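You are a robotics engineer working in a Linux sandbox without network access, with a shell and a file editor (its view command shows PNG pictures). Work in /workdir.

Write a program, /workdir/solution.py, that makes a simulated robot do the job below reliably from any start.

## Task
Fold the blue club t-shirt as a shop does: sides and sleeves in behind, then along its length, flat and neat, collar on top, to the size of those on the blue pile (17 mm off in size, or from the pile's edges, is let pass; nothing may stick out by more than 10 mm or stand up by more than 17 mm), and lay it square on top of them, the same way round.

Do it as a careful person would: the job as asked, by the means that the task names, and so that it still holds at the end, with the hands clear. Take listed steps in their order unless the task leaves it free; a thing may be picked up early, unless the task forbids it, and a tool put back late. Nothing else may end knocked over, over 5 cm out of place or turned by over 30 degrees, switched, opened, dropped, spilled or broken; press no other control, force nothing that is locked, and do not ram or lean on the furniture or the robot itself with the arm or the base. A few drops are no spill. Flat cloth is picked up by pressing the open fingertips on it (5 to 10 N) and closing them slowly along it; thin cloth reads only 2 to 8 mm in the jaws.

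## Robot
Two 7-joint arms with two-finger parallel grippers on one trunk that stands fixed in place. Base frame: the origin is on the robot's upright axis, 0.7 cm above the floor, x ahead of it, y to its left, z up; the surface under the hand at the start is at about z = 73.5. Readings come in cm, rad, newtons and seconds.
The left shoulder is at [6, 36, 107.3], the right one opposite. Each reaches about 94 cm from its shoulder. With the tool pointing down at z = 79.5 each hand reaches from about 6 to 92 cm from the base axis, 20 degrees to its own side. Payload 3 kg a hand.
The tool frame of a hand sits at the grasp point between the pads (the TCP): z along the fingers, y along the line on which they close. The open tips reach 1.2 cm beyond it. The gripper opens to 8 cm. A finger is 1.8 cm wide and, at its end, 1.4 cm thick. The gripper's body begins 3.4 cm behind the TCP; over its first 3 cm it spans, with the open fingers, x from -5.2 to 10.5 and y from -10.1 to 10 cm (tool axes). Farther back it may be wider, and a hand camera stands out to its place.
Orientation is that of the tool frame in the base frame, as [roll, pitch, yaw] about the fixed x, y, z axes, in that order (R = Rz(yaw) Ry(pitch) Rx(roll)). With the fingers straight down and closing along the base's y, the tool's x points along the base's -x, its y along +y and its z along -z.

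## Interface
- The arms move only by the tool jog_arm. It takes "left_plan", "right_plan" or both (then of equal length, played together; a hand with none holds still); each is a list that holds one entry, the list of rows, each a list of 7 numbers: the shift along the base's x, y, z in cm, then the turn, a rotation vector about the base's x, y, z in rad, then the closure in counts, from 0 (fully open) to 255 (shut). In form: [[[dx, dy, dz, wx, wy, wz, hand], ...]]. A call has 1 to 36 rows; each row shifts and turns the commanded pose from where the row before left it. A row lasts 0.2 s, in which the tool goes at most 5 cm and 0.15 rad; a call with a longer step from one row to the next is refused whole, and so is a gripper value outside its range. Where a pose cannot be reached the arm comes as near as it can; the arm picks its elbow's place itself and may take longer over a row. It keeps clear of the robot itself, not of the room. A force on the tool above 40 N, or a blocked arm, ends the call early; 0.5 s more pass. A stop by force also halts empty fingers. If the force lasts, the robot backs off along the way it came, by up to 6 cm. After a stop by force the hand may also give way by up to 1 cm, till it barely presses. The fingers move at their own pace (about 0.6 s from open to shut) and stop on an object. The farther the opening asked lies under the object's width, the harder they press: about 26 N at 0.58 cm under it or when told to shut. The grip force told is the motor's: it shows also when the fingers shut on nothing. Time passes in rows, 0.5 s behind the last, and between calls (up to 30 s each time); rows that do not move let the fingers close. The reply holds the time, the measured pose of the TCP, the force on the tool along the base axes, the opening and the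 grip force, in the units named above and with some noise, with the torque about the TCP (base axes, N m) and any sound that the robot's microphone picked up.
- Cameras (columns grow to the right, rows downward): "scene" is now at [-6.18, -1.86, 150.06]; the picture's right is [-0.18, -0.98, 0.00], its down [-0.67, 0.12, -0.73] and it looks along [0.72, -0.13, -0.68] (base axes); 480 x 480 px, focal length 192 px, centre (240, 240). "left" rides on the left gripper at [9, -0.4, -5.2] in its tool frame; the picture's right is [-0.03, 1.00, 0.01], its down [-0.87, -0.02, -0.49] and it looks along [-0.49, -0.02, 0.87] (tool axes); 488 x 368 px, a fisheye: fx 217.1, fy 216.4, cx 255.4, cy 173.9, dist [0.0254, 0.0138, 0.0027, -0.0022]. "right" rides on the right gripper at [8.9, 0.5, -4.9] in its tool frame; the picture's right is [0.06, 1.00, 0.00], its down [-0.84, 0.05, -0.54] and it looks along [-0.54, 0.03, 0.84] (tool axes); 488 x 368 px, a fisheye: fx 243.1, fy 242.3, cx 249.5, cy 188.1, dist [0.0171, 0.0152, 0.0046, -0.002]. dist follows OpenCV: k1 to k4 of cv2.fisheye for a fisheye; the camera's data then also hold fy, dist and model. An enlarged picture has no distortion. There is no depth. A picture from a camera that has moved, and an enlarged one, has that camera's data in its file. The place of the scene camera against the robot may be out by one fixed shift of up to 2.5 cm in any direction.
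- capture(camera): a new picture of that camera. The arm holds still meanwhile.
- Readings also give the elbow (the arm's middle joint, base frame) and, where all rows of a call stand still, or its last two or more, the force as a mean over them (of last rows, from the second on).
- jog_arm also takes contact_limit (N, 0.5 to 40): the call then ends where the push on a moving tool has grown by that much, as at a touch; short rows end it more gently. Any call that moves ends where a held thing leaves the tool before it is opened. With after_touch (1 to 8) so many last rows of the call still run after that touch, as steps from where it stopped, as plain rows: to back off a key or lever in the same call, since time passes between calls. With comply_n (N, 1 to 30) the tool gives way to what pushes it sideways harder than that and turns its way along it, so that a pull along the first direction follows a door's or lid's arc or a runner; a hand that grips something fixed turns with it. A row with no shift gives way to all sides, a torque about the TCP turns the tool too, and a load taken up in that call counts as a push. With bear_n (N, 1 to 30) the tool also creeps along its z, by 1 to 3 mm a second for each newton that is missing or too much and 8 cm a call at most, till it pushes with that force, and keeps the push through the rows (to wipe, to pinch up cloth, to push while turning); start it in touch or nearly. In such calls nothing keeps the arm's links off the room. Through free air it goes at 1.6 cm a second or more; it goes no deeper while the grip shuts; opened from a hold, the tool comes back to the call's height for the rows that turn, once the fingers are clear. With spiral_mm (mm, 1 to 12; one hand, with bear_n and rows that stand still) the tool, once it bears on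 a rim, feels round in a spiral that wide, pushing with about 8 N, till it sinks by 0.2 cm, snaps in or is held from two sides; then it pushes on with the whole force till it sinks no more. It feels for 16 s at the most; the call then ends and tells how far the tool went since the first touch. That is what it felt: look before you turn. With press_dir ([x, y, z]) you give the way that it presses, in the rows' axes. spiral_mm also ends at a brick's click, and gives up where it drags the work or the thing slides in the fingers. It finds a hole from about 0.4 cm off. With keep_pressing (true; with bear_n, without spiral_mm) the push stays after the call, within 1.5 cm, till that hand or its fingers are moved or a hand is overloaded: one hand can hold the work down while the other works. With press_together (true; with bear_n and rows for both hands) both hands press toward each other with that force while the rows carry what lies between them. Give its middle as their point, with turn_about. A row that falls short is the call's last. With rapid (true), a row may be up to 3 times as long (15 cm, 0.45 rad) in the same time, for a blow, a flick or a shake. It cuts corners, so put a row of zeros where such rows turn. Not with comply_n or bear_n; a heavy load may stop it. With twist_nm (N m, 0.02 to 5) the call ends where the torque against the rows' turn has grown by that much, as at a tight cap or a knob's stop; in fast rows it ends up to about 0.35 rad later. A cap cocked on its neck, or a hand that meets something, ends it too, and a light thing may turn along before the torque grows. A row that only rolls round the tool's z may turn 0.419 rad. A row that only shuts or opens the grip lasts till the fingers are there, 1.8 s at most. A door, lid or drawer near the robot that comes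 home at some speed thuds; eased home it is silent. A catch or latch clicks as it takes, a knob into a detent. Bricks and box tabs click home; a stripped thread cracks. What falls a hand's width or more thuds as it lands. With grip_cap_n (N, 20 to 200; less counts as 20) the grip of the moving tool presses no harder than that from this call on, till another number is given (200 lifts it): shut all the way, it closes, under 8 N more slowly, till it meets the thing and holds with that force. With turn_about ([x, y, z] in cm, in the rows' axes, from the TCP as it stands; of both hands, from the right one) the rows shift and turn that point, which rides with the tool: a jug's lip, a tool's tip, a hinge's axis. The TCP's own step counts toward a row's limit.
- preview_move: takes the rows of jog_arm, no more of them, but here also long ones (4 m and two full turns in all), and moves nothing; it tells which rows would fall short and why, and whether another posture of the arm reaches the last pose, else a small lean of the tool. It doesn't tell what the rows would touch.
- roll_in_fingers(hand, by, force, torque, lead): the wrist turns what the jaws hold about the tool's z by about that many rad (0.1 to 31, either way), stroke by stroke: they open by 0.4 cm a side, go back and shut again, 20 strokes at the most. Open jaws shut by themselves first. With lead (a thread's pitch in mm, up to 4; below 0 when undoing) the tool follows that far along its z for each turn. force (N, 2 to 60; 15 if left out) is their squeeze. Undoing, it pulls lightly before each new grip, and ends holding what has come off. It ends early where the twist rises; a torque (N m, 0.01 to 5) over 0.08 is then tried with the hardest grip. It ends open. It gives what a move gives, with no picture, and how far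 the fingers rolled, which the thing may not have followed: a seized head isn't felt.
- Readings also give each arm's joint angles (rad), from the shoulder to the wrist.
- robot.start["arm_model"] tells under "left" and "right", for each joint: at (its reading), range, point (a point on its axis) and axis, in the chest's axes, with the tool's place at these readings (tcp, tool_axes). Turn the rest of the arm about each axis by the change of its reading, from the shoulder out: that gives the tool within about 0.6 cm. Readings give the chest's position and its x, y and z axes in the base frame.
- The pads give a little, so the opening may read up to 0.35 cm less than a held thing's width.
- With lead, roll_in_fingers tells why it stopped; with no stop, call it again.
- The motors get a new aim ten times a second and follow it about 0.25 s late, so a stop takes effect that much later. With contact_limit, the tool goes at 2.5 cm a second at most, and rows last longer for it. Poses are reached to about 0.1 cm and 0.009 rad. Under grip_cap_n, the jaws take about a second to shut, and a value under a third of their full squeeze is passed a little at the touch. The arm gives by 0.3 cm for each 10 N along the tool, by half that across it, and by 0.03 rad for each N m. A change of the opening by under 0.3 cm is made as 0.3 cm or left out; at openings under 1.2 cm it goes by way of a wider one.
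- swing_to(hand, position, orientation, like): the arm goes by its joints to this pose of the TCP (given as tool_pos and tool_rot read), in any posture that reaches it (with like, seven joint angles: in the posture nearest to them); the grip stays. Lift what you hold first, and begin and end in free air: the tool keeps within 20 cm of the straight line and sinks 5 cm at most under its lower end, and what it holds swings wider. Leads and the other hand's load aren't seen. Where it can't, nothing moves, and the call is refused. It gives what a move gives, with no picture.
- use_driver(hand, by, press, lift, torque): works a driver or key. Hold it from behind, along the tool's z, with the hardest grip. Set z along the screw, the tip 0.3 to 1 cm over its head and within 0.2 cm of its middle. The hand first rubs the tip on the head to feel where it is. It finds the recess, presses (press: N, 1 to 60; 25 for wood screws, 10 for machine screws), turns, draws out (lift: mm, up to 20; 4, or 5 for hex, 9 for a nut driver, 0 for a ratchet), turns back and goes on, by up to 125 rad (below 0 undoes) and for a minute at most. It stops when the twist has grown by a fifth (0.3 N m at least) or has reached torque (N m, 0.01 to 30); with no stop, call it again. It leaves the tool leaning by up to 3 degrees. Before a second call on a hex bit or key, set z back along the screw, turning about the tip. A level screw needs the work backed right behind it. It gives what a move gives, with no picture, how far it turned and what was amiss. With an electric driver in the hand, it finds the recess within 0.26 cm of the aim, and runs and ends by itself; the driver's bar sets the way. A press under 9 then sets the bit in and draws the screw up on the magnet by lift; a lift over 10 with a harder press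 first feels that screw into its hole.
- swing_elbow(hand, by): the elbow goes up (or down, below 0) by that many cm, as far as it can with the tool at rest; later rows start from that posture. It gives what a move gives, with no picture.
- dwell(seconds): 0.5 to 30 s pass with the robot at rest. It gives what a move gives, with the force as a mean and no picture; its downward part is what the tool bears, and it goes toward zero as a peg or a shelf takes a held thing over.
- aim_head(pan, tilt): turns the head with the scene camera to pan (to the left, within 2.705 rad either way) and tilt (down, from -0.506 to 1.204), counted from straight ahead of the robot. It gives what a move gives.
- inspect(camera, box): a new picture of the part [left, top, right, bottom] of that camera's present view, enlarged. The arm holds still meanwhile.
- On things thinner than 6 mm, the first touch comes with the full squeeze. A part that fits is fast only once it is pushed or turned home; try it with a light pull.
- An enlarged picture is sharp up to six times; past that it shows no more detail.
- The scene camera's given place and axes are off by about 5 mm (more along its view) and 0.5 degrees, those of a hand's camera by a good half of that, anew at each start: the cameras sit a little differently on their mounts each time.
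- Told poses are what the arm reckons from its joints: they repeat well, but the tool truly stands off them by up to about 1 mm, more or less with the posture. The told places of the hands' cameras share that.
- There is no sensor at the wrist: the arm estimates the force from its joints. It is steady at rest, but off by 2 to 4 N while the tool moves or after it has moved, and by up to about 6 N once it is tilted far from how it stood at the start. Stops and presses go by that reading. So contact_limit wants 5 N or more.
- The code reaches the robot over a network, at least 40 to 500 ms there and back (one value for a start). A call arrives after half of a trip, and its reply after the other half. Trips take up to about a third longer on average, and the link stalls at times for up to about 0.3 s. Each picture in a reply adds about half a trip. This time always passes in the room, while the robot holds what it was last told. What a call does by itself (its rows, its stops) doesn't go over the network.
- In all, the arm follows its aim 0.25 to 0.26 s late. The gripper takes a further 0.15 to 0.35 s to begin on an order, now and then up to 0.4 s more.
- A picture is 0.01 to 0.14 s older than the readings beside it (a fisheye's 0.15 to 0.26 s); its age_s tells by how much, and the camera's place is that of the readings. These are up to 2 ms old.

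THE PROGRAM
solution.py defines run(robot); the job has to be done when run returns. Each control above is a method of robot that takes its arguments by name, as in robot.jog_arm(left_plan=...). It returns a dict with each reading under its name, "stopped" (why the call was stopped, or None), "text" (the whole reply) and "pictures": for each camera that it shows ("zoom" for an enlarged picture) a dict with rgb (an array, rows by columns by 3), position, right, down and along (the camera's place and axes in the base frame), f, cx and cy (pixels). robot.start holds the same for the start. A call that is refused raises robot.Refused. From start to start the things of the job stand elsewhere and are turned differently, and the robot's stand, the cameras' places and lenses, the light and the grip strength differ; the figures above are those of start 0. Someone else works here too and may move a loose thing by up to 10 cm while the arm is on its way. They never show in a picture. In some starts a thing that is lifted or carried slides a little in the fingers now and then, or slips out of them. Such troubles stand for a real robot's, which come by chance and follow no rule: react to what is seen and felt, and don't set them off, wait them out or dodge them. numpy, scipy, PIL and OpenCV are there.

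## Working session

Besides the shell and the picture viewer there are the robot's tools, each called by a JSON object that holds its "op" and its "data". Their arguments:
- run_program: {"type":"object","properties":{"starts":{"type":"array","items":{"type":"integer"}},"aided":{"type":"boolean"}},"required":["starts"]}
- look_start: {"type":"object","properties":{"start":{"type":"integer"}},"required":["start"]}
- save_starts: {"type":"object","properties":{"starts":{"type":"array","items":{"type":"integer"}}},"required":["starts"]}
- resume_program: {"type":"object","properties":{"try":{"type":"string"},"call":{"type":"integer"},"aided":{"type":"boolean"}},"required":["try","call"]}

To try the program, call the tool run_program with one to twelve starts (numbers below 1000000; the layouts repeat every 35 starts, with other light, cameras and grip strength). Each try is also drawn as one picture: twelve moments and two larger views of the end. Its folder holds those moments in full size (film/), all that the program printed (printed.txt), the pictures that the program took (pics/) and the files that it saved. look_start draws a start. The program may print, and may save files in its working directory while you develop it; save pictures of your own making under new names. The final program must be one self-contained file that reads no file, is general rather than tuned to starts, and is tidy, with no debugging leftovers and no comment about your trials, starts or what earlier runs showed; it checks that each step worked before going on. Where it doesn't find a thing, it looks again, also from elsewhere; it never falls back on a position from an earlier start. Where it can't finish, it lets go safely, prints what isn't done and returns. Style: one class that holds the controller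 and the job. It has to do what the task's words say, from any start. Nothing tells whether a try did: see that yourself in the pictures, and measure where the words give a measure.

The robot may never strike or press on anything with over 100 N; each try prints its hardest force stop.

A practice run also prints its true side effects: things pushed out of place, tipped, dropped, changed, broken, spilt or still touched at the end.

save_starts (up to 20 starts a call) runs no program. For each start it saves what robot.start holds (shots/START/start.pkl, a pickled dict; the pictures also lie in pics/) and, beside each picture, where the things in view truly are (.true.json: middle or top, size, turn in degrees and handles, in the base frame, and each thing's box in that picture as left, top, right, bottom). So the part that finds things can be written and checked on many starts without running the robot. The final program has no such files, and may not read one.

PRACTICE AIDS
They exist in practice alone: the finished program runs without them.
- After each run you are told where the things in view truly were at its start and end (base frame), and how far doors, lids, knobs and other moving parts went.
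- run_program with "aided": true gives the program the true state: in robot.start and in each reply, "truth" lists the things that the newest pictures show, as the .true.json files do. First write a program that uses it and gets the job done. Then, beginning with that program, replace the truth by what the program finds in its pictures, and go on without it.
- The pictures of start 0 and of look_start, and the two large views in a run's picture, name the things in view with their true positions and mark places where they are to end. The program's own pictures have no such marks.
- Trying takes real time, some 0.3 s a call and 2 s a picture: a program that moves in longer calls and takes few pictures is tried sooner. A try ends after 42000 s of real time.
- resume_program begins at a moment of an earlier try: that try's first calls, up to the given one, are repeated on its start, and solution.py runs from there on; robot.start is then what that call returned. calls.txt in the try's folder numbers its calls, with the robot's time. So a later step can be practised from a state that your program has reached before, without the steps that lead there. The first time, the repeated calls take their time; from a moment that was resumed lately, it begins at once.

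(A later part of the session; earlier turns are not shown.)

View /tmp/m_b.png

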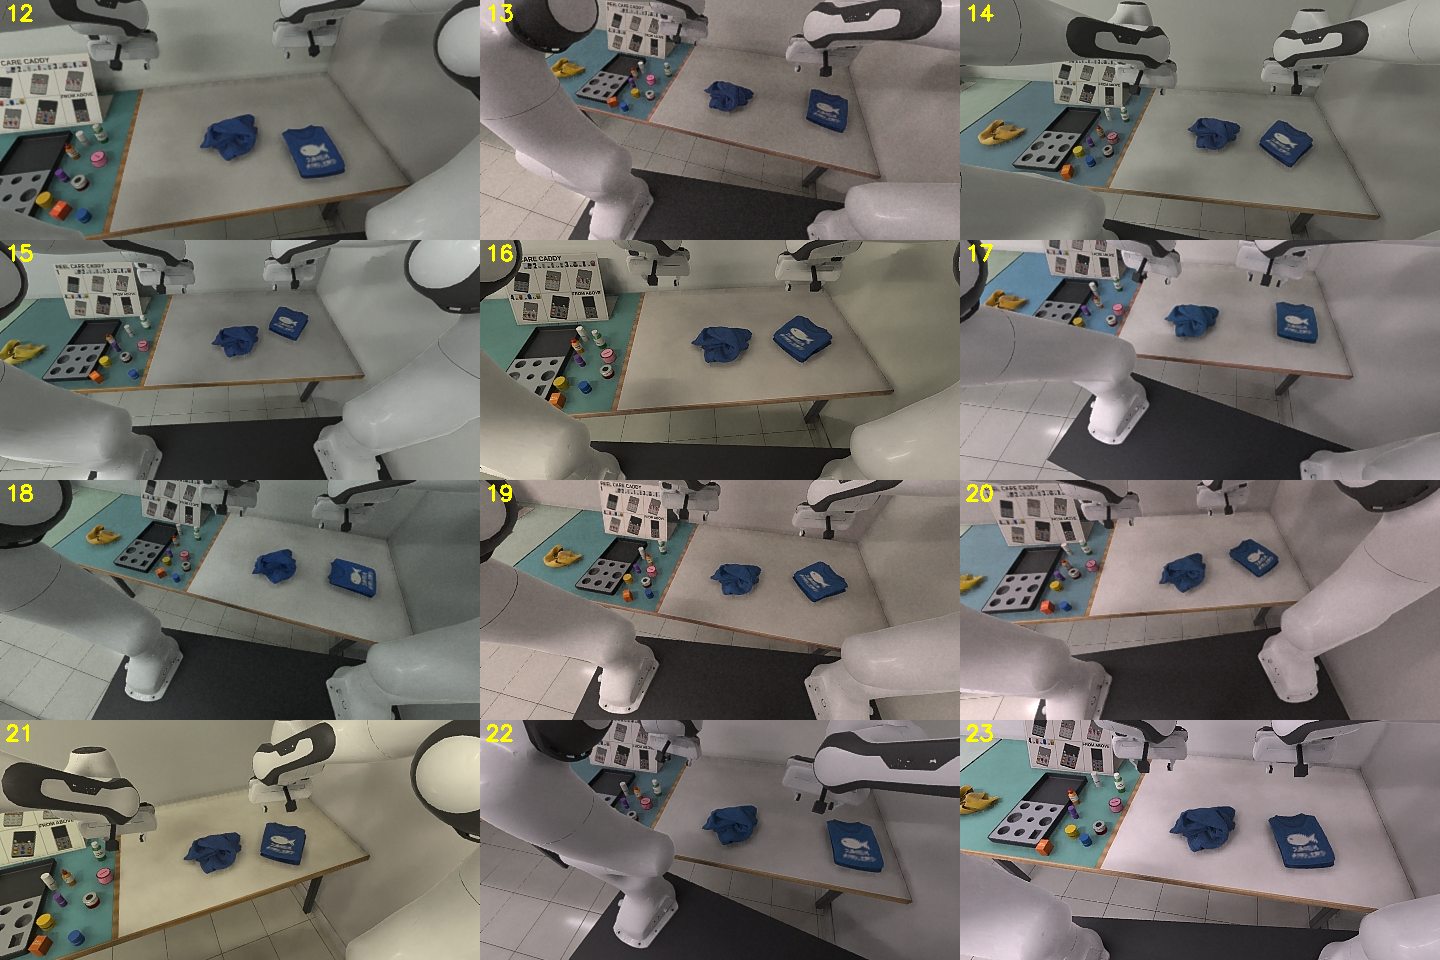

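View /tmp/m_c.png

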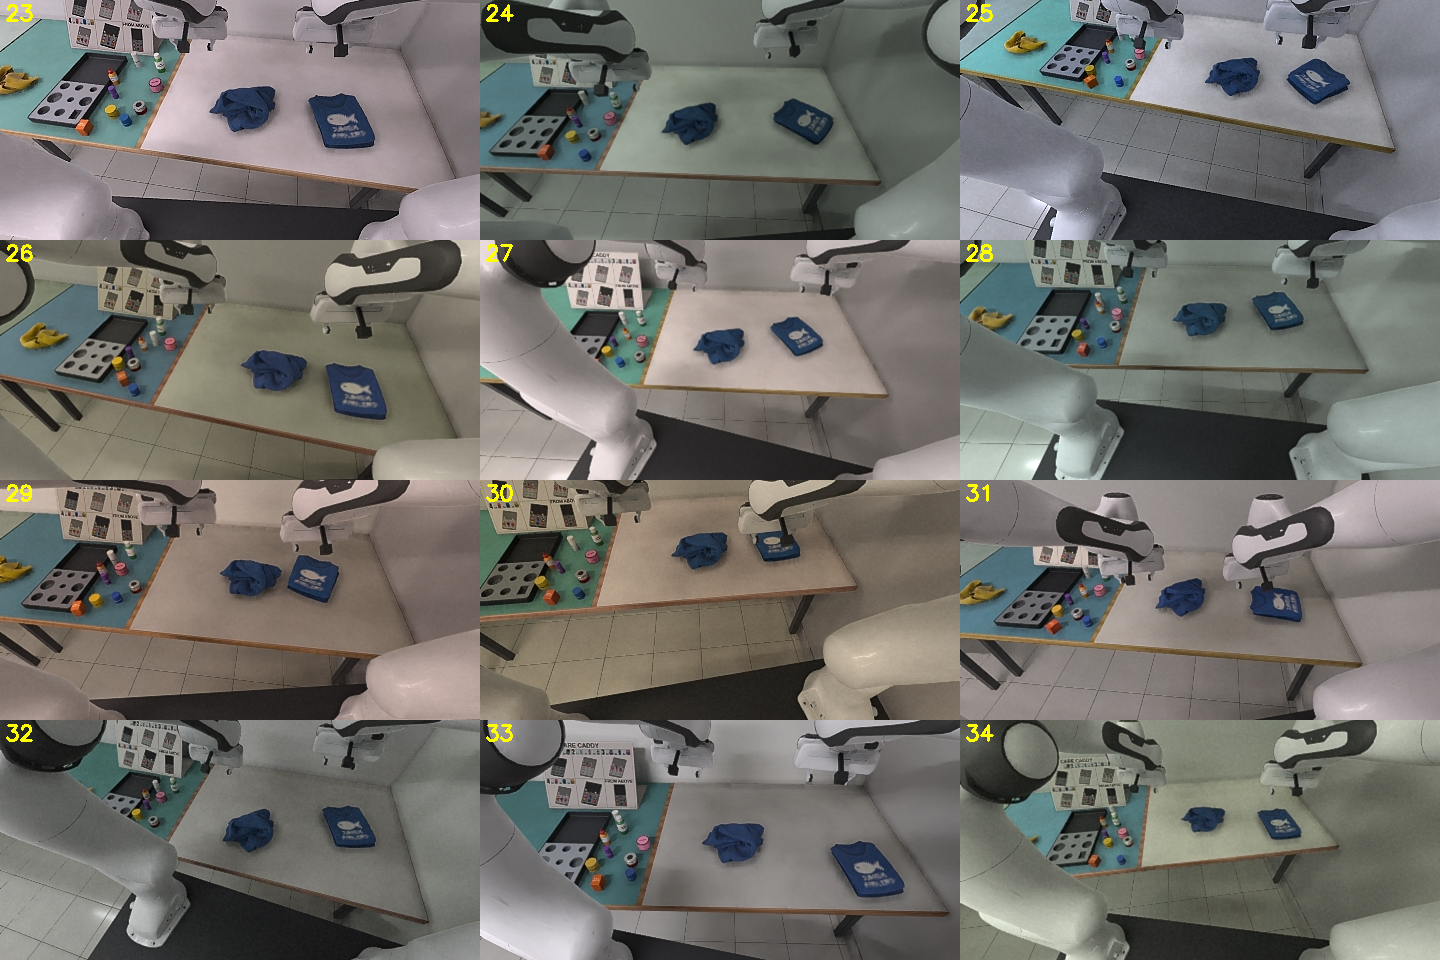

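```bash
cd /workdir; python3 -c "
import json, numpy as np, pickle
for s in range(35):
    T={}
    pile=[]
    for c in ('scene','left','right'):
        for x in json.load(open(f'shots/{s}/pics/000_{c}.true.json'))['things']:
            if x['name'].startswith('folded'): pile.append(x)
            else: T[x['name']]=x
    sh=T['blue club t-shirt']; oc=np.array(sh['own_corners']); c=np.array(sh['centre']); n=np.array(sh['neck'])
    d=oc[2]-oc[3]; a=np.arctan2(d[1],d[0])
    R=np.array([[np.cos(a),np.sin(a)],[-np.sin(a),np.cos(a)]])
    p=max(pile,key=lambda x:x['top_z']) if pile else dict(centre=0,top_z=0)
    st=pickle.load(open(f'shots/{s}/start.pkl','rb'))
    P=st['pictures']
    print(s,c,round(np.degrees(a)),sh['lies_open'],np.round((oc[2:,:2]-c[:2])@R.T,1).tolist(),np.round(R@(n-c)[:2],1),'pile',p['centre'], 'f',P['scene']['f'],P['scene']['position'].round(),P['left']['f'],P['right']['f'],P['left'].get('model'))
"
```

```text
0 [64.9 -3.9 76.1] 114 0.24 [[9.3, -1.6], [-9.8, -1.6]] [ 9.6 -6.2] pile [67.0, -35.3, 76.5] f 191.7 [ -6.  -2. 150.] 217.1 243.1 fisheye
1 [63.2 -6.4 77.7] 109 0.24 [[9.3, -1.5], [-9.7, -1.5]] [ 9.6 -6.2] pile [47.5, -40.4, 78.1] f 188.0 [ -6.   0. 150.] 240.6 241.4 fisheye
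2 [74.8 -7.4 75.8] 119 0.24 [[9.4, -1.5], [-9.8, -1.5]] [ 9.6 -6.2] pile 0 f 189.2 [ -7.  -1. 148.] 240.0 234.2 fisheye
3 [47.4  0.6 77.7] 134 0.24 [[9.4, -1.5], [-9.7, -1.5]] [ 9.8 -6.2] pile [49.3, -30.5, 78.1] f 249.6 [ -7.  -1. 148.] 246.0 236.3 fisheye
4 [53.7  3.8 77.6] 130 0.24 [[9.4, -1.5], [-9.7, -1.5]] [ 9.7 -6.2] pile [59.4, -28.2, 78.0] f 186.8 [ -7.   1. 148.] 218.0 219.4 fisheye
5 [68.2  0.5 77. ] 99 0.24 [[9.4, -1.5], [-9.7, -1.5]] [ 9.7 -6.3] pile [68.6, -34.6, 77.4] f 200.7 [ -6.  -0. 150.] 221.1 237.0 fisheye
6 [62.7  4.8 77.5] 118 0.24 [[9.3, -1.5], [-9.7, -1.5]] [ 9.6 -6.2] pile [65.0, -30.8, 78.0] f 214.9 [ -6.   0. 150.] 223.1 220.3 fisheye
7 [ 59.1 -12.7  76.4] 119 0.24 [[9.3, -1.5], [-9.8, -1.5]] [ 9.7 -6.2] pile [49.3, -43.8, 76.8] f 218.0 [ -7.  -2. 149.] 232.3 229.0 fisheye
8 [67.6  1.5 77.2] 109 0.24 [[9.3, -1.6], [-9.8, -1.6]] [ 9.7 -6.2] pile [66.7, -35.8, 77.6] f 237.1 [ -6.  -1. 150.] 239.4 221.4 fisheye
9 [53.8  5.7 76.2] 111 0.24 [[9.4, -1.5], [-9.7, -1.5]] [ 9.7 -6.1] pile [53.5, -30.0, 76.6] f 182.7 [ -7.  -1. 148.] 227.2 230.2 fisheye
10 [64.6 -6.9 76.8] 155 0.24 [[9.3, -1.5], [-9.8, -1.5]] [ 9.6 -6.2] pile [68.4, -42.3, 77.2] f 183.5 [ -6.   1. 150.] 224.3 221.7 fisheye
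11 [ 54.6 -17.   77.8] 135 0.24 [[9.4, -1.6], [-9.7, -1.6]] [ 9.7 -6.2] pile [56.0, -48.3, 78.2] f 220.5 [ -7.  -2. 149.] 243.6 219.7 fisheye
12 [55.8 -2.8 76.2] 125 0.24 [[9.4, -1.5], [-9.8, -1.5]] [ 9.7 -6.3] pile [46.1, -32.5, 76.7] f 233.7 [ -6.  -1. 150.] 245.1 240.3 fisheye
13 [59.8  6.5 77. ] 94 0.24 [[9.3, -1.5], [-9.8, -1.5]] [ 9.6 -6.2] pile [59.2, -43.0, 77.5] f 187.9 [ -7.   1. 149.] 221.2 241.0 fisheye
14 [61.8  6.1 76. ] 104 0.24 [[9.3, -1.5], [-9.7, -1.5]] [ 9.6 -6.2] pile [62.3, -27.9, 76.4] f 199.8 [ -6.   2. 151.] 236.3 240.4 fisheye
15 [57.1 -1.8 77.1] 113 0.24 [[9.4, -1.6], [-9.7, -1.6]] [ 9.7 -6.3] pile [69.3, -31.5, 77.5] f 181.1 [ -7.  -1. 149.] 246.0 233.6 fisheye
16 [57.3 -0.5 77.5] 105 0.24 [[9.4, -1.6], [-9.7, -1.6]] [ 9.7 -6.2] pile [61.7, -35.1, 77.9] f 223.4 [ -7.   0. 149.] 235.6 246.7 fisheye
17 [49.7 25.7 77.4] 122 0.23 [[9.3, -1.5], [-9.7, -1.5]] [ 9.7 -6.2] pile [65.1, -20.3, 77.8] f 193.1 [ -8.   3. 148.] 244.9 232.4 fisheye
18 [58.5 -6.8 76.7] 137 0.24 [[9.3, -1.6], [-9.7, -1.6]] [ 9.7 -6.2] pile [56.0, -43.9, 77.1] f 181.0 [ -7.   1. 148.] 226.0 241.5 fisheye
19 [50.5 -0.9 76.6] 110 0.24 [[9.3, -1.6], [-9.8, -1.6]] [ 9.7 -6.2] pile [52.8, -42.1, 77.0] f 181.4 [ -7.   1. 148.] 247.7 232.7 fisheye
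20 [49.6 -3.4 76.8] 127 0.24 [[9.3, -1.6], [-9.8, -1.6]] [ 9.7 -6.3] pile [54.5, -38.9, 77.2] f 184.0 [ -8.  -1. 148.] 222.3 228.7 fisheye
21 [66.9 -7.3 76.8] 113 0.24 [[9.3, -1.5], [-9.8, -1.5]] [ 9.6 -6.2] pile [66.8, -37.0, 77.2] f 236.0 [ -6.  -2. 151.] 230.9 221.1 fisheye
22 [47.2 22.2 77.7] 141 0.24 [[9.3, -1.5], [-9.7, -1.5]] [ 9.6 -6.2] pile [56.3, -26.1, 78.1] f 205.5 [ -8.   4. 149.] 222.1 237.6 fisheye
23 [51.   2.1 77.7] 118 0.24 [[9.4, -1.5], [-9.7, -1.5]] [ 9.6 -6.2] pile [46.4, -31.1, 78.1] f 242.3 [ -7.   0. 149.] 217.7 248.6 fisheye
24 [61.7  7.6 76.7] 124 0.24 [[9.4, -1.6], [-9.8, -1.6]] [ 9.7 -6.2] pile [59.1, -38.9, 77.1] f 227.1 [ -6.  -1. 150.] 239.6 241.8 fisheye
25 [68.4  0.4 76. ] 133 0.24 [[9.3, -1.5], [-9.7, -1.5]] [ 9.7 -6.2] pile [71.6, -34.6, 76.4] f 233.9 [ -7.   2. 149.] 218.3 236.7 fisheye
26 [ 56.1 -16.8  76.6] 93 0.24 [[9.3, -1.5], [-9.7, -1.5]] [ 9.7 -6.1] pile [46.2, -44.2, 77.0] f 239.9 [ -6.  -0. 150.] 221.5 224.0 fisheye
27 [54.8 15.2 75.9] 132 0.24 [[9.4, -1.5], [-9.8, -1.5]] [ 9.6 -6.2] pile [69.2, -18.7, 76.3] f 200.7 [ -7.   2. 149.] 242.8 235.5 fisheye
28 [59.6  6.2 76.4] 116 0.23 [[9.4, -1.5], [-9.7, -1.5]] [ 9.7 -6.2] pile [68.6, -28.5, 76.8] f 212.4 [ -7.   1. 148.] 217.2 239.2 fisheye
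29 [61.7 -9.  77. ] 90 0.24 [[9.4, -1.5], [-9.7, -1.5]] [ 9.7 -6.2] pile [60.6, -35.3, 77.4] f 235.9 [ -6.  -1. 149.] 243.0 230.0 fisheye
30 [71.4 -7.8 76.4] 111 0.24 [[9.3, -1.6], [-9.8, -1.6]] [ 9.6 -6.3] pile [71.2, -39.5, 76.8] f 243.9 [ -7.  -2. 149.] 228.8 234.1 fisheye
31 [71.3 -5.  76.9] 127 0.24 [[9.4, -1.5], [-9.7, -1.5]] [ 9.6 -6.2] pile [59.8, -44.6, 77.3] f 229.8 [ -6.  -2. 151.] 255.0 236.8 fisheye
32 [44.8 15.  76.6] 150 0.24 [[9.3, -1.5], [-9.8, -1.5]] [ 9.6 -6.2] pile [59.9, -25.6, 77.0] f 200.6 [ -8.   3. 149.] 224.1 233.3 fisheye
33 [57.6  6.7 76.5] 121 0.24 [[9.3, -1.6], [-9.7, -1.6]] [ 9.6 -6.3] pile [53.3, -40.9, 76.9] f 235.3 [ -6.   2. 150.] 210.9 241.4 fisheye
34 [72.1  6.8 76.4] 113 0.24 [[9.3, -1.6], [-9.8, -1.6]] [ 9.6 -6.3] pile [73.1, -34.5, 76.8] f 183.5 [ -6.   1. 150.] 227.4 219.5 fisheye
```

```bash
mkdir -p /workdir/dev && cd /workdir && cat > dev/base0.py <<'EOF'
import time, pickle
import numpy as np, cv2
from scipy.spatial.transform import Rotation as Rot

HANDS=('left','right')
def down(yaw=0.0, lean=None):
    R=Rot.from_euler('z',yaw)*Rot.from_matrix(np.diag([-1.,1,-1]))
    return R if lean is None else Rot.from_rotvec(lean)*R

class Ctl:
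    def __init__(s,robot):
        s.r=robot; s.st=dict(robot.start); s.grip={h:(0 if s.st[h+'_gripper_width']>7 else 255) for h in HANDS}
        s.t0=time.time()
    def call(s,name,**k):
        t=time.time()
        r=getattr(s.r,name)(**k)
        s.st.update({a:b for a,b in r.items() if a!='pictures'})
        if r.get('stopped'): print('   stopped',r['stopped'])
        s.last=r; s.dt=time.time()-t
        return r
    def pos(s,h): return np.array(s.st[h+'_tool_pos'],float)
    def rot(s,h): return Rot.from_euler('xyz',s.st[h+'_tool_rot'])
    def show(s,tag=''):
        print(tag,'t',s.st['t'],'real %.0f'%(time.time()-s.t0),*[f"{h[0]} {s.st[h+'_tool_pos']} F{s.st[h+'_force']} w{s.st[h+'_gripper_width']}" for h in HANDS])
    def move(s,goals,step=4.0,turn=0.13,hold=0,**k):
        n=1; D={}
        for h,(p,R) in goals.items():
            d=np.zeros(3) if p is None else np.asarray(p,float)-s.pos(h)
            w=np.zeros(3) if R is None else (R*s.rot(h).inv()).as_rotvec()
            D[h]=(d,w); n=max(n,int(np.ceil(np.linalg.norm(d)/step)),int(np.ceil(np.linalg.norm(w)/turn)))
        rows={h:[[*(d/n),*(w/n),s.grip[h]] for _ in range(n)]+[[0]*6+[s.grip[h]]]*hold for h,(d,w) in D.items()}
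        return s.rows(rows,**k)
    def rows(s,rows,**k):
        n=len(next(iter(rows.values())))
        for i in range(0,n,36):
            r=s.call('jog_arm',**{h+'_plan':[[[float(x) for x in q] for q in v[i:i+36]]] for h,v in rows.items()},**k)
            if r.get('stopped'): break
        return r
    def setgrip(s,hs,g,n=4,hold=2,**k):
        rows={h:[[0]*6+[round(s.grip[h]+(g-s.grip[h])*min(1,(i+1)/n))] for i in range(n+hold)] for h in hs}
        for h in hs: s.grip[h]=g
        return s.rows(rows,**k)
    def cap(s,c): return s.call('capture',camera=c)['pictures'][c]
    def zoom(s,c,box): return s.call('inspect',camera=c,box=[int(b) for b in box])['pictures']['zoom']
    def shirt(s):
        for t in s.st.get('truth',[]):
            if t['name'].startswith('blue club'): return t

def project(cam,P):
    d=np.asarray(P,float)-cam['position']
    x,y,z=d@cam['right'],d@cam['down'],d@cam['along']
    if cam.get('model')=='fisheye':
        r=np.hypot(x,y)+1e-9; th=np.arctan2(r,z); k=cam['dist']
        t=th*(1+k[0]*th**2+k[1]*th**4+k[2]*th**6+k[3]*th**8)/r
    else: t=1/z
    return np.stack([cam['cx']+cam['f']*x*t,cam['cy']+cam.get('fy',cam['f'])*y*t],-1)
EOF
cat dev/base0.py > solution.py; cat >> solution.py <<'EOF'
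def run(robot):
    c=Ctl(robot)
    print(robot.start.get('truth'))
    sh=c.shirt(); ce=np.array(sh['centre'])
    pile=[t for t in robot.start['truth'] if t['name'].startswith('folded')][0]
    pc=np.array(pile['centre'])
    c.move({'left':([45,35,110],down()),'right':([pc[0]-3,pc[1],100],down(0,[0,0.45,0]))}); c.show(); print(c.last['text'], c.last['pictures'].keys())
    p=c.cap('right'); print(c.dt, c.last['text'])
    u=project(p,pc); z=c.zoom('right',[u[0]-130,u[1]-130,u[0]+130,u[1]+130]); print(c.dt,{k:(v if k!='rgb' else v.shape) for k,v in z.items()})
    c.move({'right':([ce[0]-3,ce[1],100],down(0,[0,0.45,0]))}); c.show()
    p=c.cap('right')
    u=project(p,ce); z=c.zoom('right',[u[0]-130,u[1]-130,u[0]+130,u[1]+130])
    c.move({'right':([45,-45,110],down())}); c.show()
    p=c.cap('scene'); u=project(p,ce); z=c.zoom('scene',[u[0]-80,u[1]-80,u[0]+80,u[1]+80]); print(c.dt,{k:(v if k!='rgb' else v.shape) for k,v in z.items()})
    z=c.zoom('scene',[u[0]-40,u[1]-40,u[0]+40,u[1]+40])
    n=np.array(sh['neck'])
    c.move({'left':([n[0],n[1]-1.5,84],down(np.pi/2))}); c.show()
    c.setgrip(['left'],100)
    c.move({'left':([n[0],n[1]-1.5,73],None)},step=0.5,contact_limit=6); c.show(); print(c.last['text'])
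    c.setgrip(['left'],255,n=10,bear_n=7); c.show(); print(c.last['text'])
    c.cap('left')
    c.move({'left':([n[0]-5,n[1]-5,125],None)},step=2.5); c.show(); print(c.last['text'])
    p=c.cap('scene'); u=project(p,[n[0]-5,n[1]-5,100]); z=c.zoom('scene',[u[0]-100,u[1]-100,u[0]+100,u[1]+100]); print(c.shirt())
    c.cap('left'); c.show()
EOF
```

```text
(no output)
```

{"op": "run_program", "data": {"starts": [0], "aided": true}}

```text
start 0: the program ran to its end; ended at 27 s after 19 calls; force stops 0; side effects: club tee is still touched; picture: runs/003_start0/film.png
truly, at the start (base frame, cm): blue club t-shirt middle [64.9, -3.9, 76.1], its own corners (two of the hem, then the upper outer ends) [[66.6, -4.9, 73.6], [64.1, 1.3, 73.6], [62.5, 5.2, 74.0], [70.4, -12.2, 73.6]], the middle of its top edge [66.6, 7.4, 73.6], 24% lying open; folded club t-shirt middle [67.0, -35.3, 76.5]; red spare spool middle [56.7, 46.0, 75.4], turned -76.0 degrees; blue washer tub middle [45.9, 48.4, 75.5], turned -52.0 degrees; folded club t-shirt middle [67.6, -35.9, 74.5]; pink leader spool middle [64.5, 49.7, 75.4], turned -142.0 degrees; orange bearing carton middle [48.3, 54.2, 75.6], turned -121.0 degrees; purple wax stick middle [63.4, 57.4, 76.3], turned -141.0 degrees; yellow grease jar middle [55.5, 59.2, 75.5], turned -88.0 degrees
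truly, at the end (base frame, cm): blue club t-shirt middle [61.1, -1.0, 110.8], its own corners (two of the hem, then the upper outer ends) [[61.7, -6.6, 92.9], [62.9, -1.6, 92.8], [59.0, 4.5, 105.4], [66.8, -0.7, 106.6]], the middle of its top edge [62.5, 5.1, 123.2], 12% lying open; folded club t-shirt middle [67.0, -35.3, 76.5]; folded club t-shirt middle [67.6, -35.9, 74.5]
0.749]
stopped in row 20 (left hand): the force on the tool changed by as much as was asked; the commanded pose now lies on the row's line, as far along as the tool got
 t 21.9 real 68 l [66.73, 5.82, 75.3] F[-2.7, 1.2, 7.4] w0.61 r [45.04, -44.94, 110.01] F[1.9, 1.3, 1.5] w7.99
t: 21.9
left_tool_pos: [66.73, 5.82, 75.3]
left_tool_rot: [3.138, -0.006, -1.576]
left_force: [-2.7, 1.2, 7.4]
left_mean force: [-1.66, 1.58, 6.81]
left_torque: [-0.15, -0.13, 0.05]
left_gripper_width: 0.61
left_gripper_force: 15.0
left_joint angles: [0.6, 0.869, -0.154, 1.632, 0.202, 0.658, 1.904]
left_elbow: [31.0, 20.49, 121.5]
right_tool_pos: [45.04, -44.94, 110.01]
right_tool_rot: [-3.142, 0.002, 3.141]
right_force: [1.9, 1.3, 1.5]
right_mean force: [1.81, 1.33, 1.46]
right_torque: [-0.14, 0.33, -0.04]
right_gripper_width: 7.99
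right_gripper_force: 0.1
right_joint angles: [-0.035, -0.482, -0.171, 2.475, -0.087, 1.143, -0.15]
right_elbow: [-1.49, -37.09, 139.09]
left joints allow a turn about the tool's z of: [6.283, -0.524]
chest position: [-0.02, 0.01, 107.31]
chest axes: [[1.0, 0.0, 0.0002], [0.0, 1.0, 0.0], [-0.0002, 0.0, 1.0]]
head pan, tilt: [-0.18, 0.749]
 t 26.7 real 110 l [61.58, 2.54, 124.81] F[0.2, -0.3, -1.6] w0.51 r [45.06, -44.93, 110.01] F[2.4, 0.3, 2.2] w7.99
t: 26.7
left_tool_pos: [61.58, 2.54, 124.81]
left_tool_rot: [3.142, 0.004, -1.574]
left_force: [0.2, -0.3, -1.6]
left_torque: [0.06, -0.35, -0.12]
left_gripper_width: 0.51
left_gripper_force: 25.9
left_joint angles: [0.7, 0.353, -0.215, 1.145, 0.07, 1.653, 2.072]
left_elbow: [21.21, 25.41, 134.23]
right_tool_pos: [45.06, -44.93, 110.01]
right_tool_rot: [-3.142, 0.002, 3.141]
right_force: [2.4, 0.3, 2.2]
right_torque: [-0.02, 0.46, -0.03]
right_gripper_width: 7.99
right_gripper_force: 0.0
right_joint angles: [-0.035, -0.482, -0.171, 2.475, -0.087, 1.143, -0.15]
right_elbow: [-1.49, -37.09, 139.09]
left joints allow a turn about the tool's z of: [5.76, 0.0]
chest position: [0.0, 0.01, 107.31]
chest axes: [[1.0, 0.0, 0.0], [0.0, 1.0, 0.0], [0.0, 0.0, 1.0]]
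head pan, tilt: [-0.18, 0.749]
{'name': 'blue club t-shirt', 'centre': [61.1, -1.1, 110.8], 'corners': [[70.7, -1.3, 106.1], [60.4, 7.6, 122.7], [50.9, 0.6, 95.4], [62.0, -9.9, 106.4]], 'top_z': 126.7, 'own_corners': [[61.5, -6.9, 93.0], [62.9, -1.8, 92.8], [59.1, 4.4, 105.4], [66.8, -0.7, 106.6]], 'lies_open': 0.12, 'neck': [62.5, 5.1, 123.3]}
 t 26.7 real 114 l [61.58, 2.54, 124.81] F[0.2, -0.3, -1.6] w0.51 r [45.06, -44.93, 110.01] F[2.4, 0.3, 2.2] w7.99
```

```bash
cd /workdir; ls runs/003_start0 runs/003_start0/*/; cat runs/003_start0/calls.txt | cut -c1-200; grep -v "^left_\|^right_\|^chest\|^head" runs/003_start0/printed.txt | cut -c1-400
```

```text
runs/003_start0:
calls.txt
film
film.png
pics
printed.txt
solution.py

runs/003_start0/film/:
00_0s.png
01_8s.png
02_8s.png
03_8s.png
04_8s.png
05_13s.png
06_13s.png
07_22s.png
08_22s.png
09_27s.png
10_27s.png
11_27s.png

runs/003_start0/pics/:
000_left.json
000_left.png
000_right.json
000_right.png
000_scene.json
000_scene.png
002_right.json
002_right.png
003_zoom.json
003_zoom.png
005_right.json
005_right.png
006_zoom.json
006_zoom.png
009_scene.json
009_scene.png
010_zoom.json
010_zoom.png
011_zoom.json
011_zoom.png
018_left.json
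018_left.png
020_scene.json
020_scene.png
021_zoom.json
021_zoom.png
022_left.json
022_left.png
1 1.4 s jog_arm
2 1.4 s capture
3 1.5 s inspect
4 3.7 s jog_arm
5 3.8 s capture
6 3.8 s inspect
7 7.6 s jog_arm
8 7.6 s capture
9 7.7 s inspect
10 7.8 s inspect
11 11.0 s jog_arm
12 13.4 s jog_arm
13 17.9 s jog_arm
14 21.9 s jog_arm
15 21.9 s capture
16 26.7 s jog_arm
17 26.7 s capture
18 26.8 s inspect
19 26.9 s capture
[{'name': 'blue club t-shirt', 'centre': [64.9, -3.9, 76.1], 'corners': [[73.3, -14.4, 74.2], [69.9, 6.4, 74.3], [54.5, 1.2, 74.0], [57.6, -10.8, 76.6]], 'top_z': 80.8, 'own_corners': [[66.6, -4.9, 73.6], [64.1, 1.3, 73.6], [62.5, 5.2, 74.0], [70.4, -12.2, 73.6]], 'lies_open': 0.24, 'neck': [66.6, 7.4, 73.6]}, {'name': 'folded club t-shirt', 'centre': [67.0, -35.3, 76.5], 'corners': [[77.2, -27.4,
 t 1.4 real 1 l [44.89, 34.99, 109.99] F[1.4, 0.7, 0.0] w7.99 r [64.03, -35.24, 100.01] F[0.9, -0.5, 0.1] w7.99
t: 1.4
left joints allow a turn about the tool's z of: [4.712, -2.967]
right joints allow a turn about the tool's z of: [2.094, -3.84]
0.5827898979187012 taken
0.4539175033569336 {'position': array([ 58.19, -34.75, 108.32]), 'right': array([-0.0544,  0.9981,  0.0258]), 'down': array([0.9919, 0.051 , 0.1164]), 'along': array([ 0.1149,  0.0319, -0.9929]), 'f': 345.2, 'cx': 277.3, 'cy': 161.8, 'age_s': 0.239, 'rgb': (488, 488, 3)}
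 t 3.7 real 3 l [44.94, 34.95, 109.98] F[-0.1, 1.2, -0.6] w7.99 r [61.87, -3.99, 100.03] F[1.9, 1.4, -0.4] w7.99
 t 7.6 real 6 l [44.95, 34.97, 109.97] F[-0.5, 3.0, -0.8] w7.99 r [45.08, -44.9, 110.0] F[0.5, 2.5, 1.3] w7.99
0.30108046531677246 {'position': array([ -6.18,  -1.86, 150.06]), 'right': array([-0.1788, -0.9839,  0.    ]), 'down': array([-0.6696,  0.1216, -0.7327]), 'along': array([ 0.7209, -0.131 , -0.6805]), 'f': 575.2, 'cx': 303.0, 'cy': 207.0, 'age_s': 0.033, 'rgb': (480, 480, 3)}
 t 11.0 real 8 l [66.67, 5.93, 83.9] F[0.0, 3.4, 0.9] w7.99 r [45.06, -44.9, 110.03] F[2.1, 2.0, -0.7] w7.99
   stopped stopped in row 20 (left hand): the force on the tool changed by as much as was asked; the commanded pose now lies on the row's line, as far along as the tool got
 t 17.9 real 28 l [66.74, 5.85, 75.32] F[0.9, 0.5, 4.5] w3.98 r [45.05, -44.93, 110.01] F[1.1, 0.8, 2.2] w7.99
t: 17.9
left joints allow a turn about the tool's z of: [6.283, -0.524]
stopped in row 20 (left hand): the force on the tool changed by as much as was asked; the commanded pose now lies on the row's line, as far along as the tool got
 t 21.9 real 68 l [66.73, 5.82, 75.3] F[-2.7, 1.2, 7.4] w0.61 r [45.04, -44.94, 110.01] F[1.9, 1.3, 1.5] w7.99
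t: 21.9
left joints allow a turn about the tool's z of: [6.283, -0.524]
 t 26.7 real 110 l [61.58, 2.54, 124.81] F[0.2, -0.3, -1.6] w0.51 r [45.06, -44.93, 110.01] F[2.4, 0.3, 2.2] w7.99
t: 26.7
left joints allow a turn about the tool's z of: [5.76, 0.0]
{'name': 'blue club t-shirt', 'centre': [61.1, -1.1, 110.8], 'corners': [[70.7, -1.3, 106.1], [60.4, 7.6, 122.7], [50.9, 0.6, 95.4], [62.0, -9.9, 106.4]], 'top_z': 126.7, 'own_corners': [[61.5, -6.9, 93.0], [62.9, -1.8, 92.8], [59.1, 4.4, 105.4], [66.8, -0.7, 106.6]], 'lies_open': 0.12, 'neck': [62.5, 5.1, 123.3]}
 t 26.7 real 114 l [61.58, 2.54, 124.81] F[0.2, -0.3, -1.6] w0.51 r [45.06, -44.93, 110.01] F[2.4, 0.3, 2.2] w7.99
```

View /workdir/runs/003_start0/film.png

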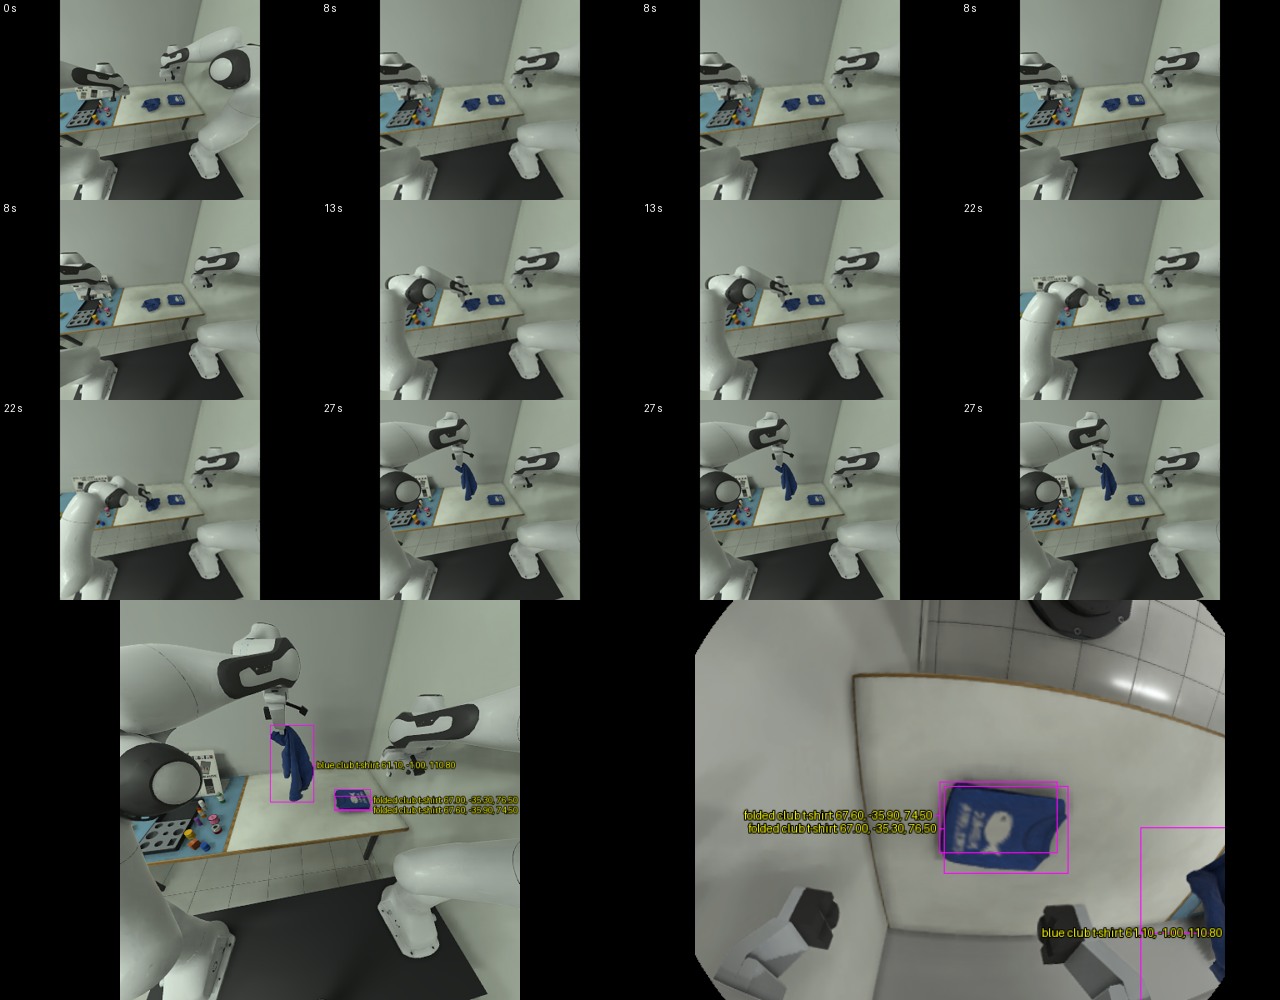

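```bash
cd /workdir; cat > dev/mont.py <<'EOF'
import sys, cv2, numpy as np, os
def mont(files,out='/tmp/m.png',cols=3,size=488):
    ims=[]
    for f in files:
        im=cv2.imread(f) if isinstance(f,str) else f
        k=size/max(im.shape[:2]); im=cv2.resize(im,None,fx=k,fy=k,interpolation=cv2.INTER_AREA if k<1 else cv2.INTER_CUBIC)
        if isinstance(f,str): cv2.putText(im,f.replace('runs/','').replace('pics/','')[-40:],(3,14),0,0.45,(0,255,255),1)
        ims.append(im)
    H=max(i.shape[0] for i in ims); W=max(i.shape[1] for i in ims)
    ims=[cv2.copyMakeBorder(i,0,H-i.shape[0],0,W-i.shape[1],0) for i in ims]
    while len(ims)%cols: ims.append(ims[0]*0)
    cv2.imwrite(out,np.vstack([np.hstack(ims[i:i+cols]) for i in range(0,len(ims),cols)]))
if __name__=='__main__':
    mont(sys.argv[3:],cols=int(sys.argv[1]),size=int(sys.argv[2]))
EOF
cd runs/003_start0/pics; python3 /workdir/dev/mont.py 3 488 003_zoom.png 006_zoom.png 011_zoom.png 018_left.png 021_zoom.png 022_left.png
```

```text
(no output)
```

View /tmp/m.png

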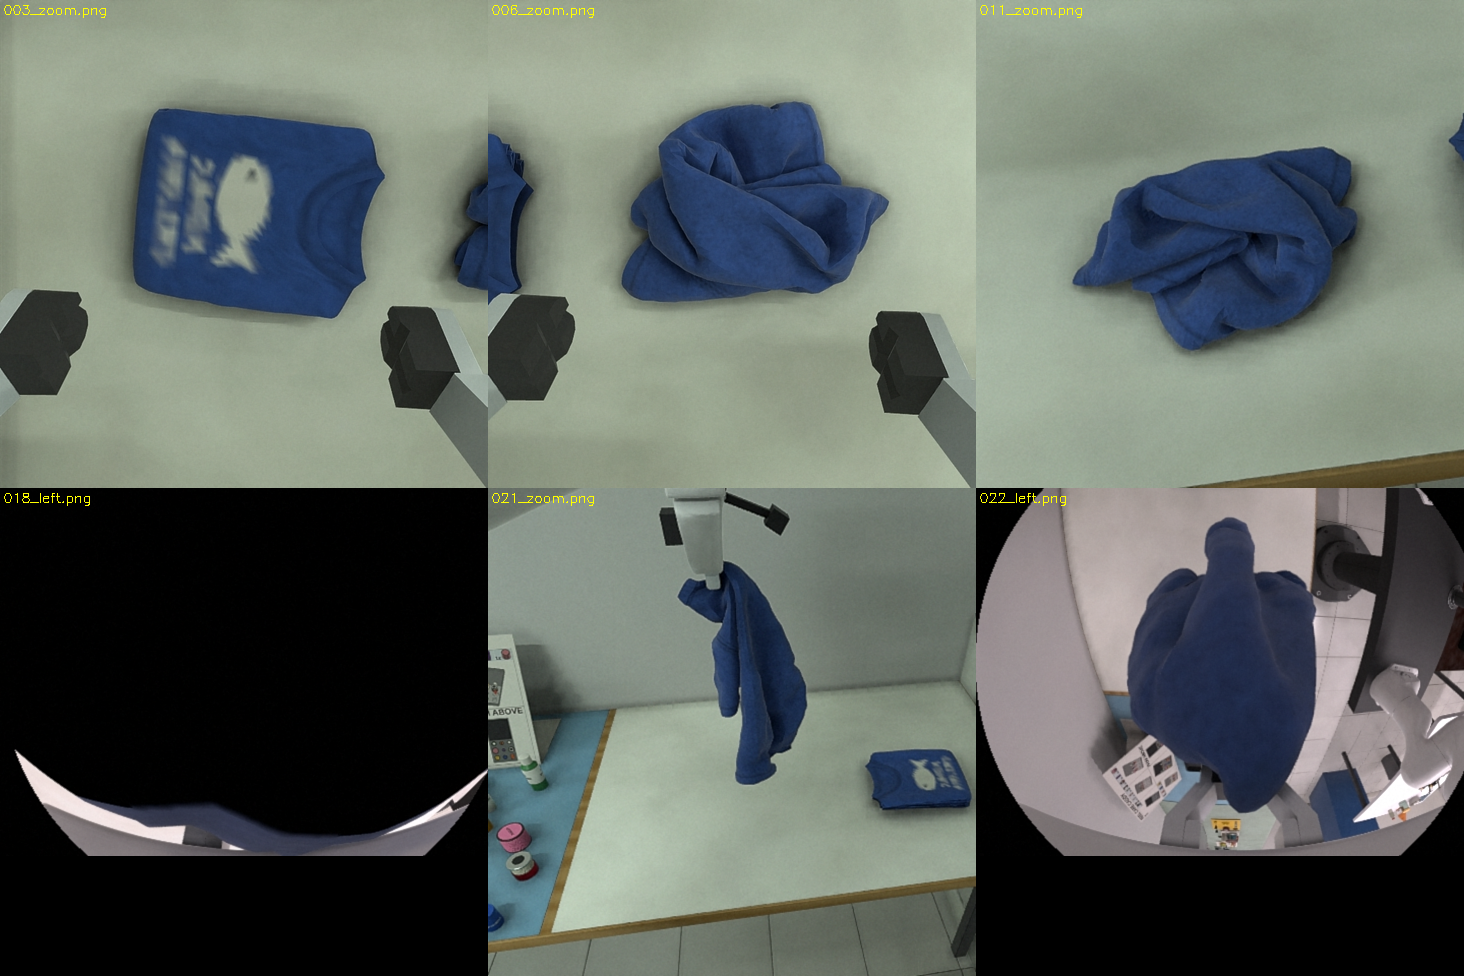

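```bash
cd /workdir; cat dev/base0.py > solution.py; cat >> solution.py <<'EOF'
def look(c,P,half=90):
    u=project(c.cam,P); z=c.zoom('scene',[u[0]-half,u[1]-half,u[0]+half,u[1]+half]); print(c.shirt()); return z
def run(robot):
    c=Ctl(robot); c.cam=robot.start['pictures']['scene']
    print(time.time())
    sh=c.shirt(); ce=np.array(sh['centre']); oc=np.array(sh['own_corners']); zt=oc[0,2]-0.1
    G={}
    for h,i in (('left',2),('right',3)):
        d=(oc[i]-ce)[:2]; d/=np.linalg.norm(d)
        p=oc[i,:2]-d*(1.8 if h=='left' else 0.5)
        G[h]=(p,down(np.arctan2(-d[1],-d[0])))
    for h in HANDS: c.grip[h]=120
    c.move({h:([*p,zt+5],R) for h,(p,R) in G.items()}); c.show()
    c.move({h:([*p,zt+1.8],R) for h,(p,R) in G.items()},step=1); c.show()
    try:
        c.setgrip(HANDS,120,n=2,hold=2,bear_n=7); c.show()
        c.setgrip(HANDS,255,n=6,bear_n=7); c.show()
    except robot.Refused as e:
        print(e)
        for h in HANDS:
            c.grip[h]=120
            c.setgrip([h],120,n=2,hold=2,bear_n=7); c.show()
            c.setgrip([h],255,n=6,bear_n=7); c.show()
    look(c,ce,50)
    c.move({'left':([ce[0],ce[1]+13,zt+25],down(-np.pi/2)),'right':([ce[0],ce[1]-13,zt+25],down(np.pi/2))},step=3); c.show()
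    look(c,ce+[0,0,15])
    c.move({'left':([ce[0],ce[1]+5+17,zt+45],None),'right':([ce[0],ce[1]+5-17,zt+45],None)},step=3); c.show()
    look(c,ce+[0,5,25])
    c.move({'left':([ce[0],ce[1]+5+24,zt+45],None),'right':([ce[0],ce[1]+5-24,zt+45],None)},step=0.5,contact_limit=5); c.show()
    look(c,ce+[0,5,25])
    print(time.time())
EOF
```

```text
(no output)
```

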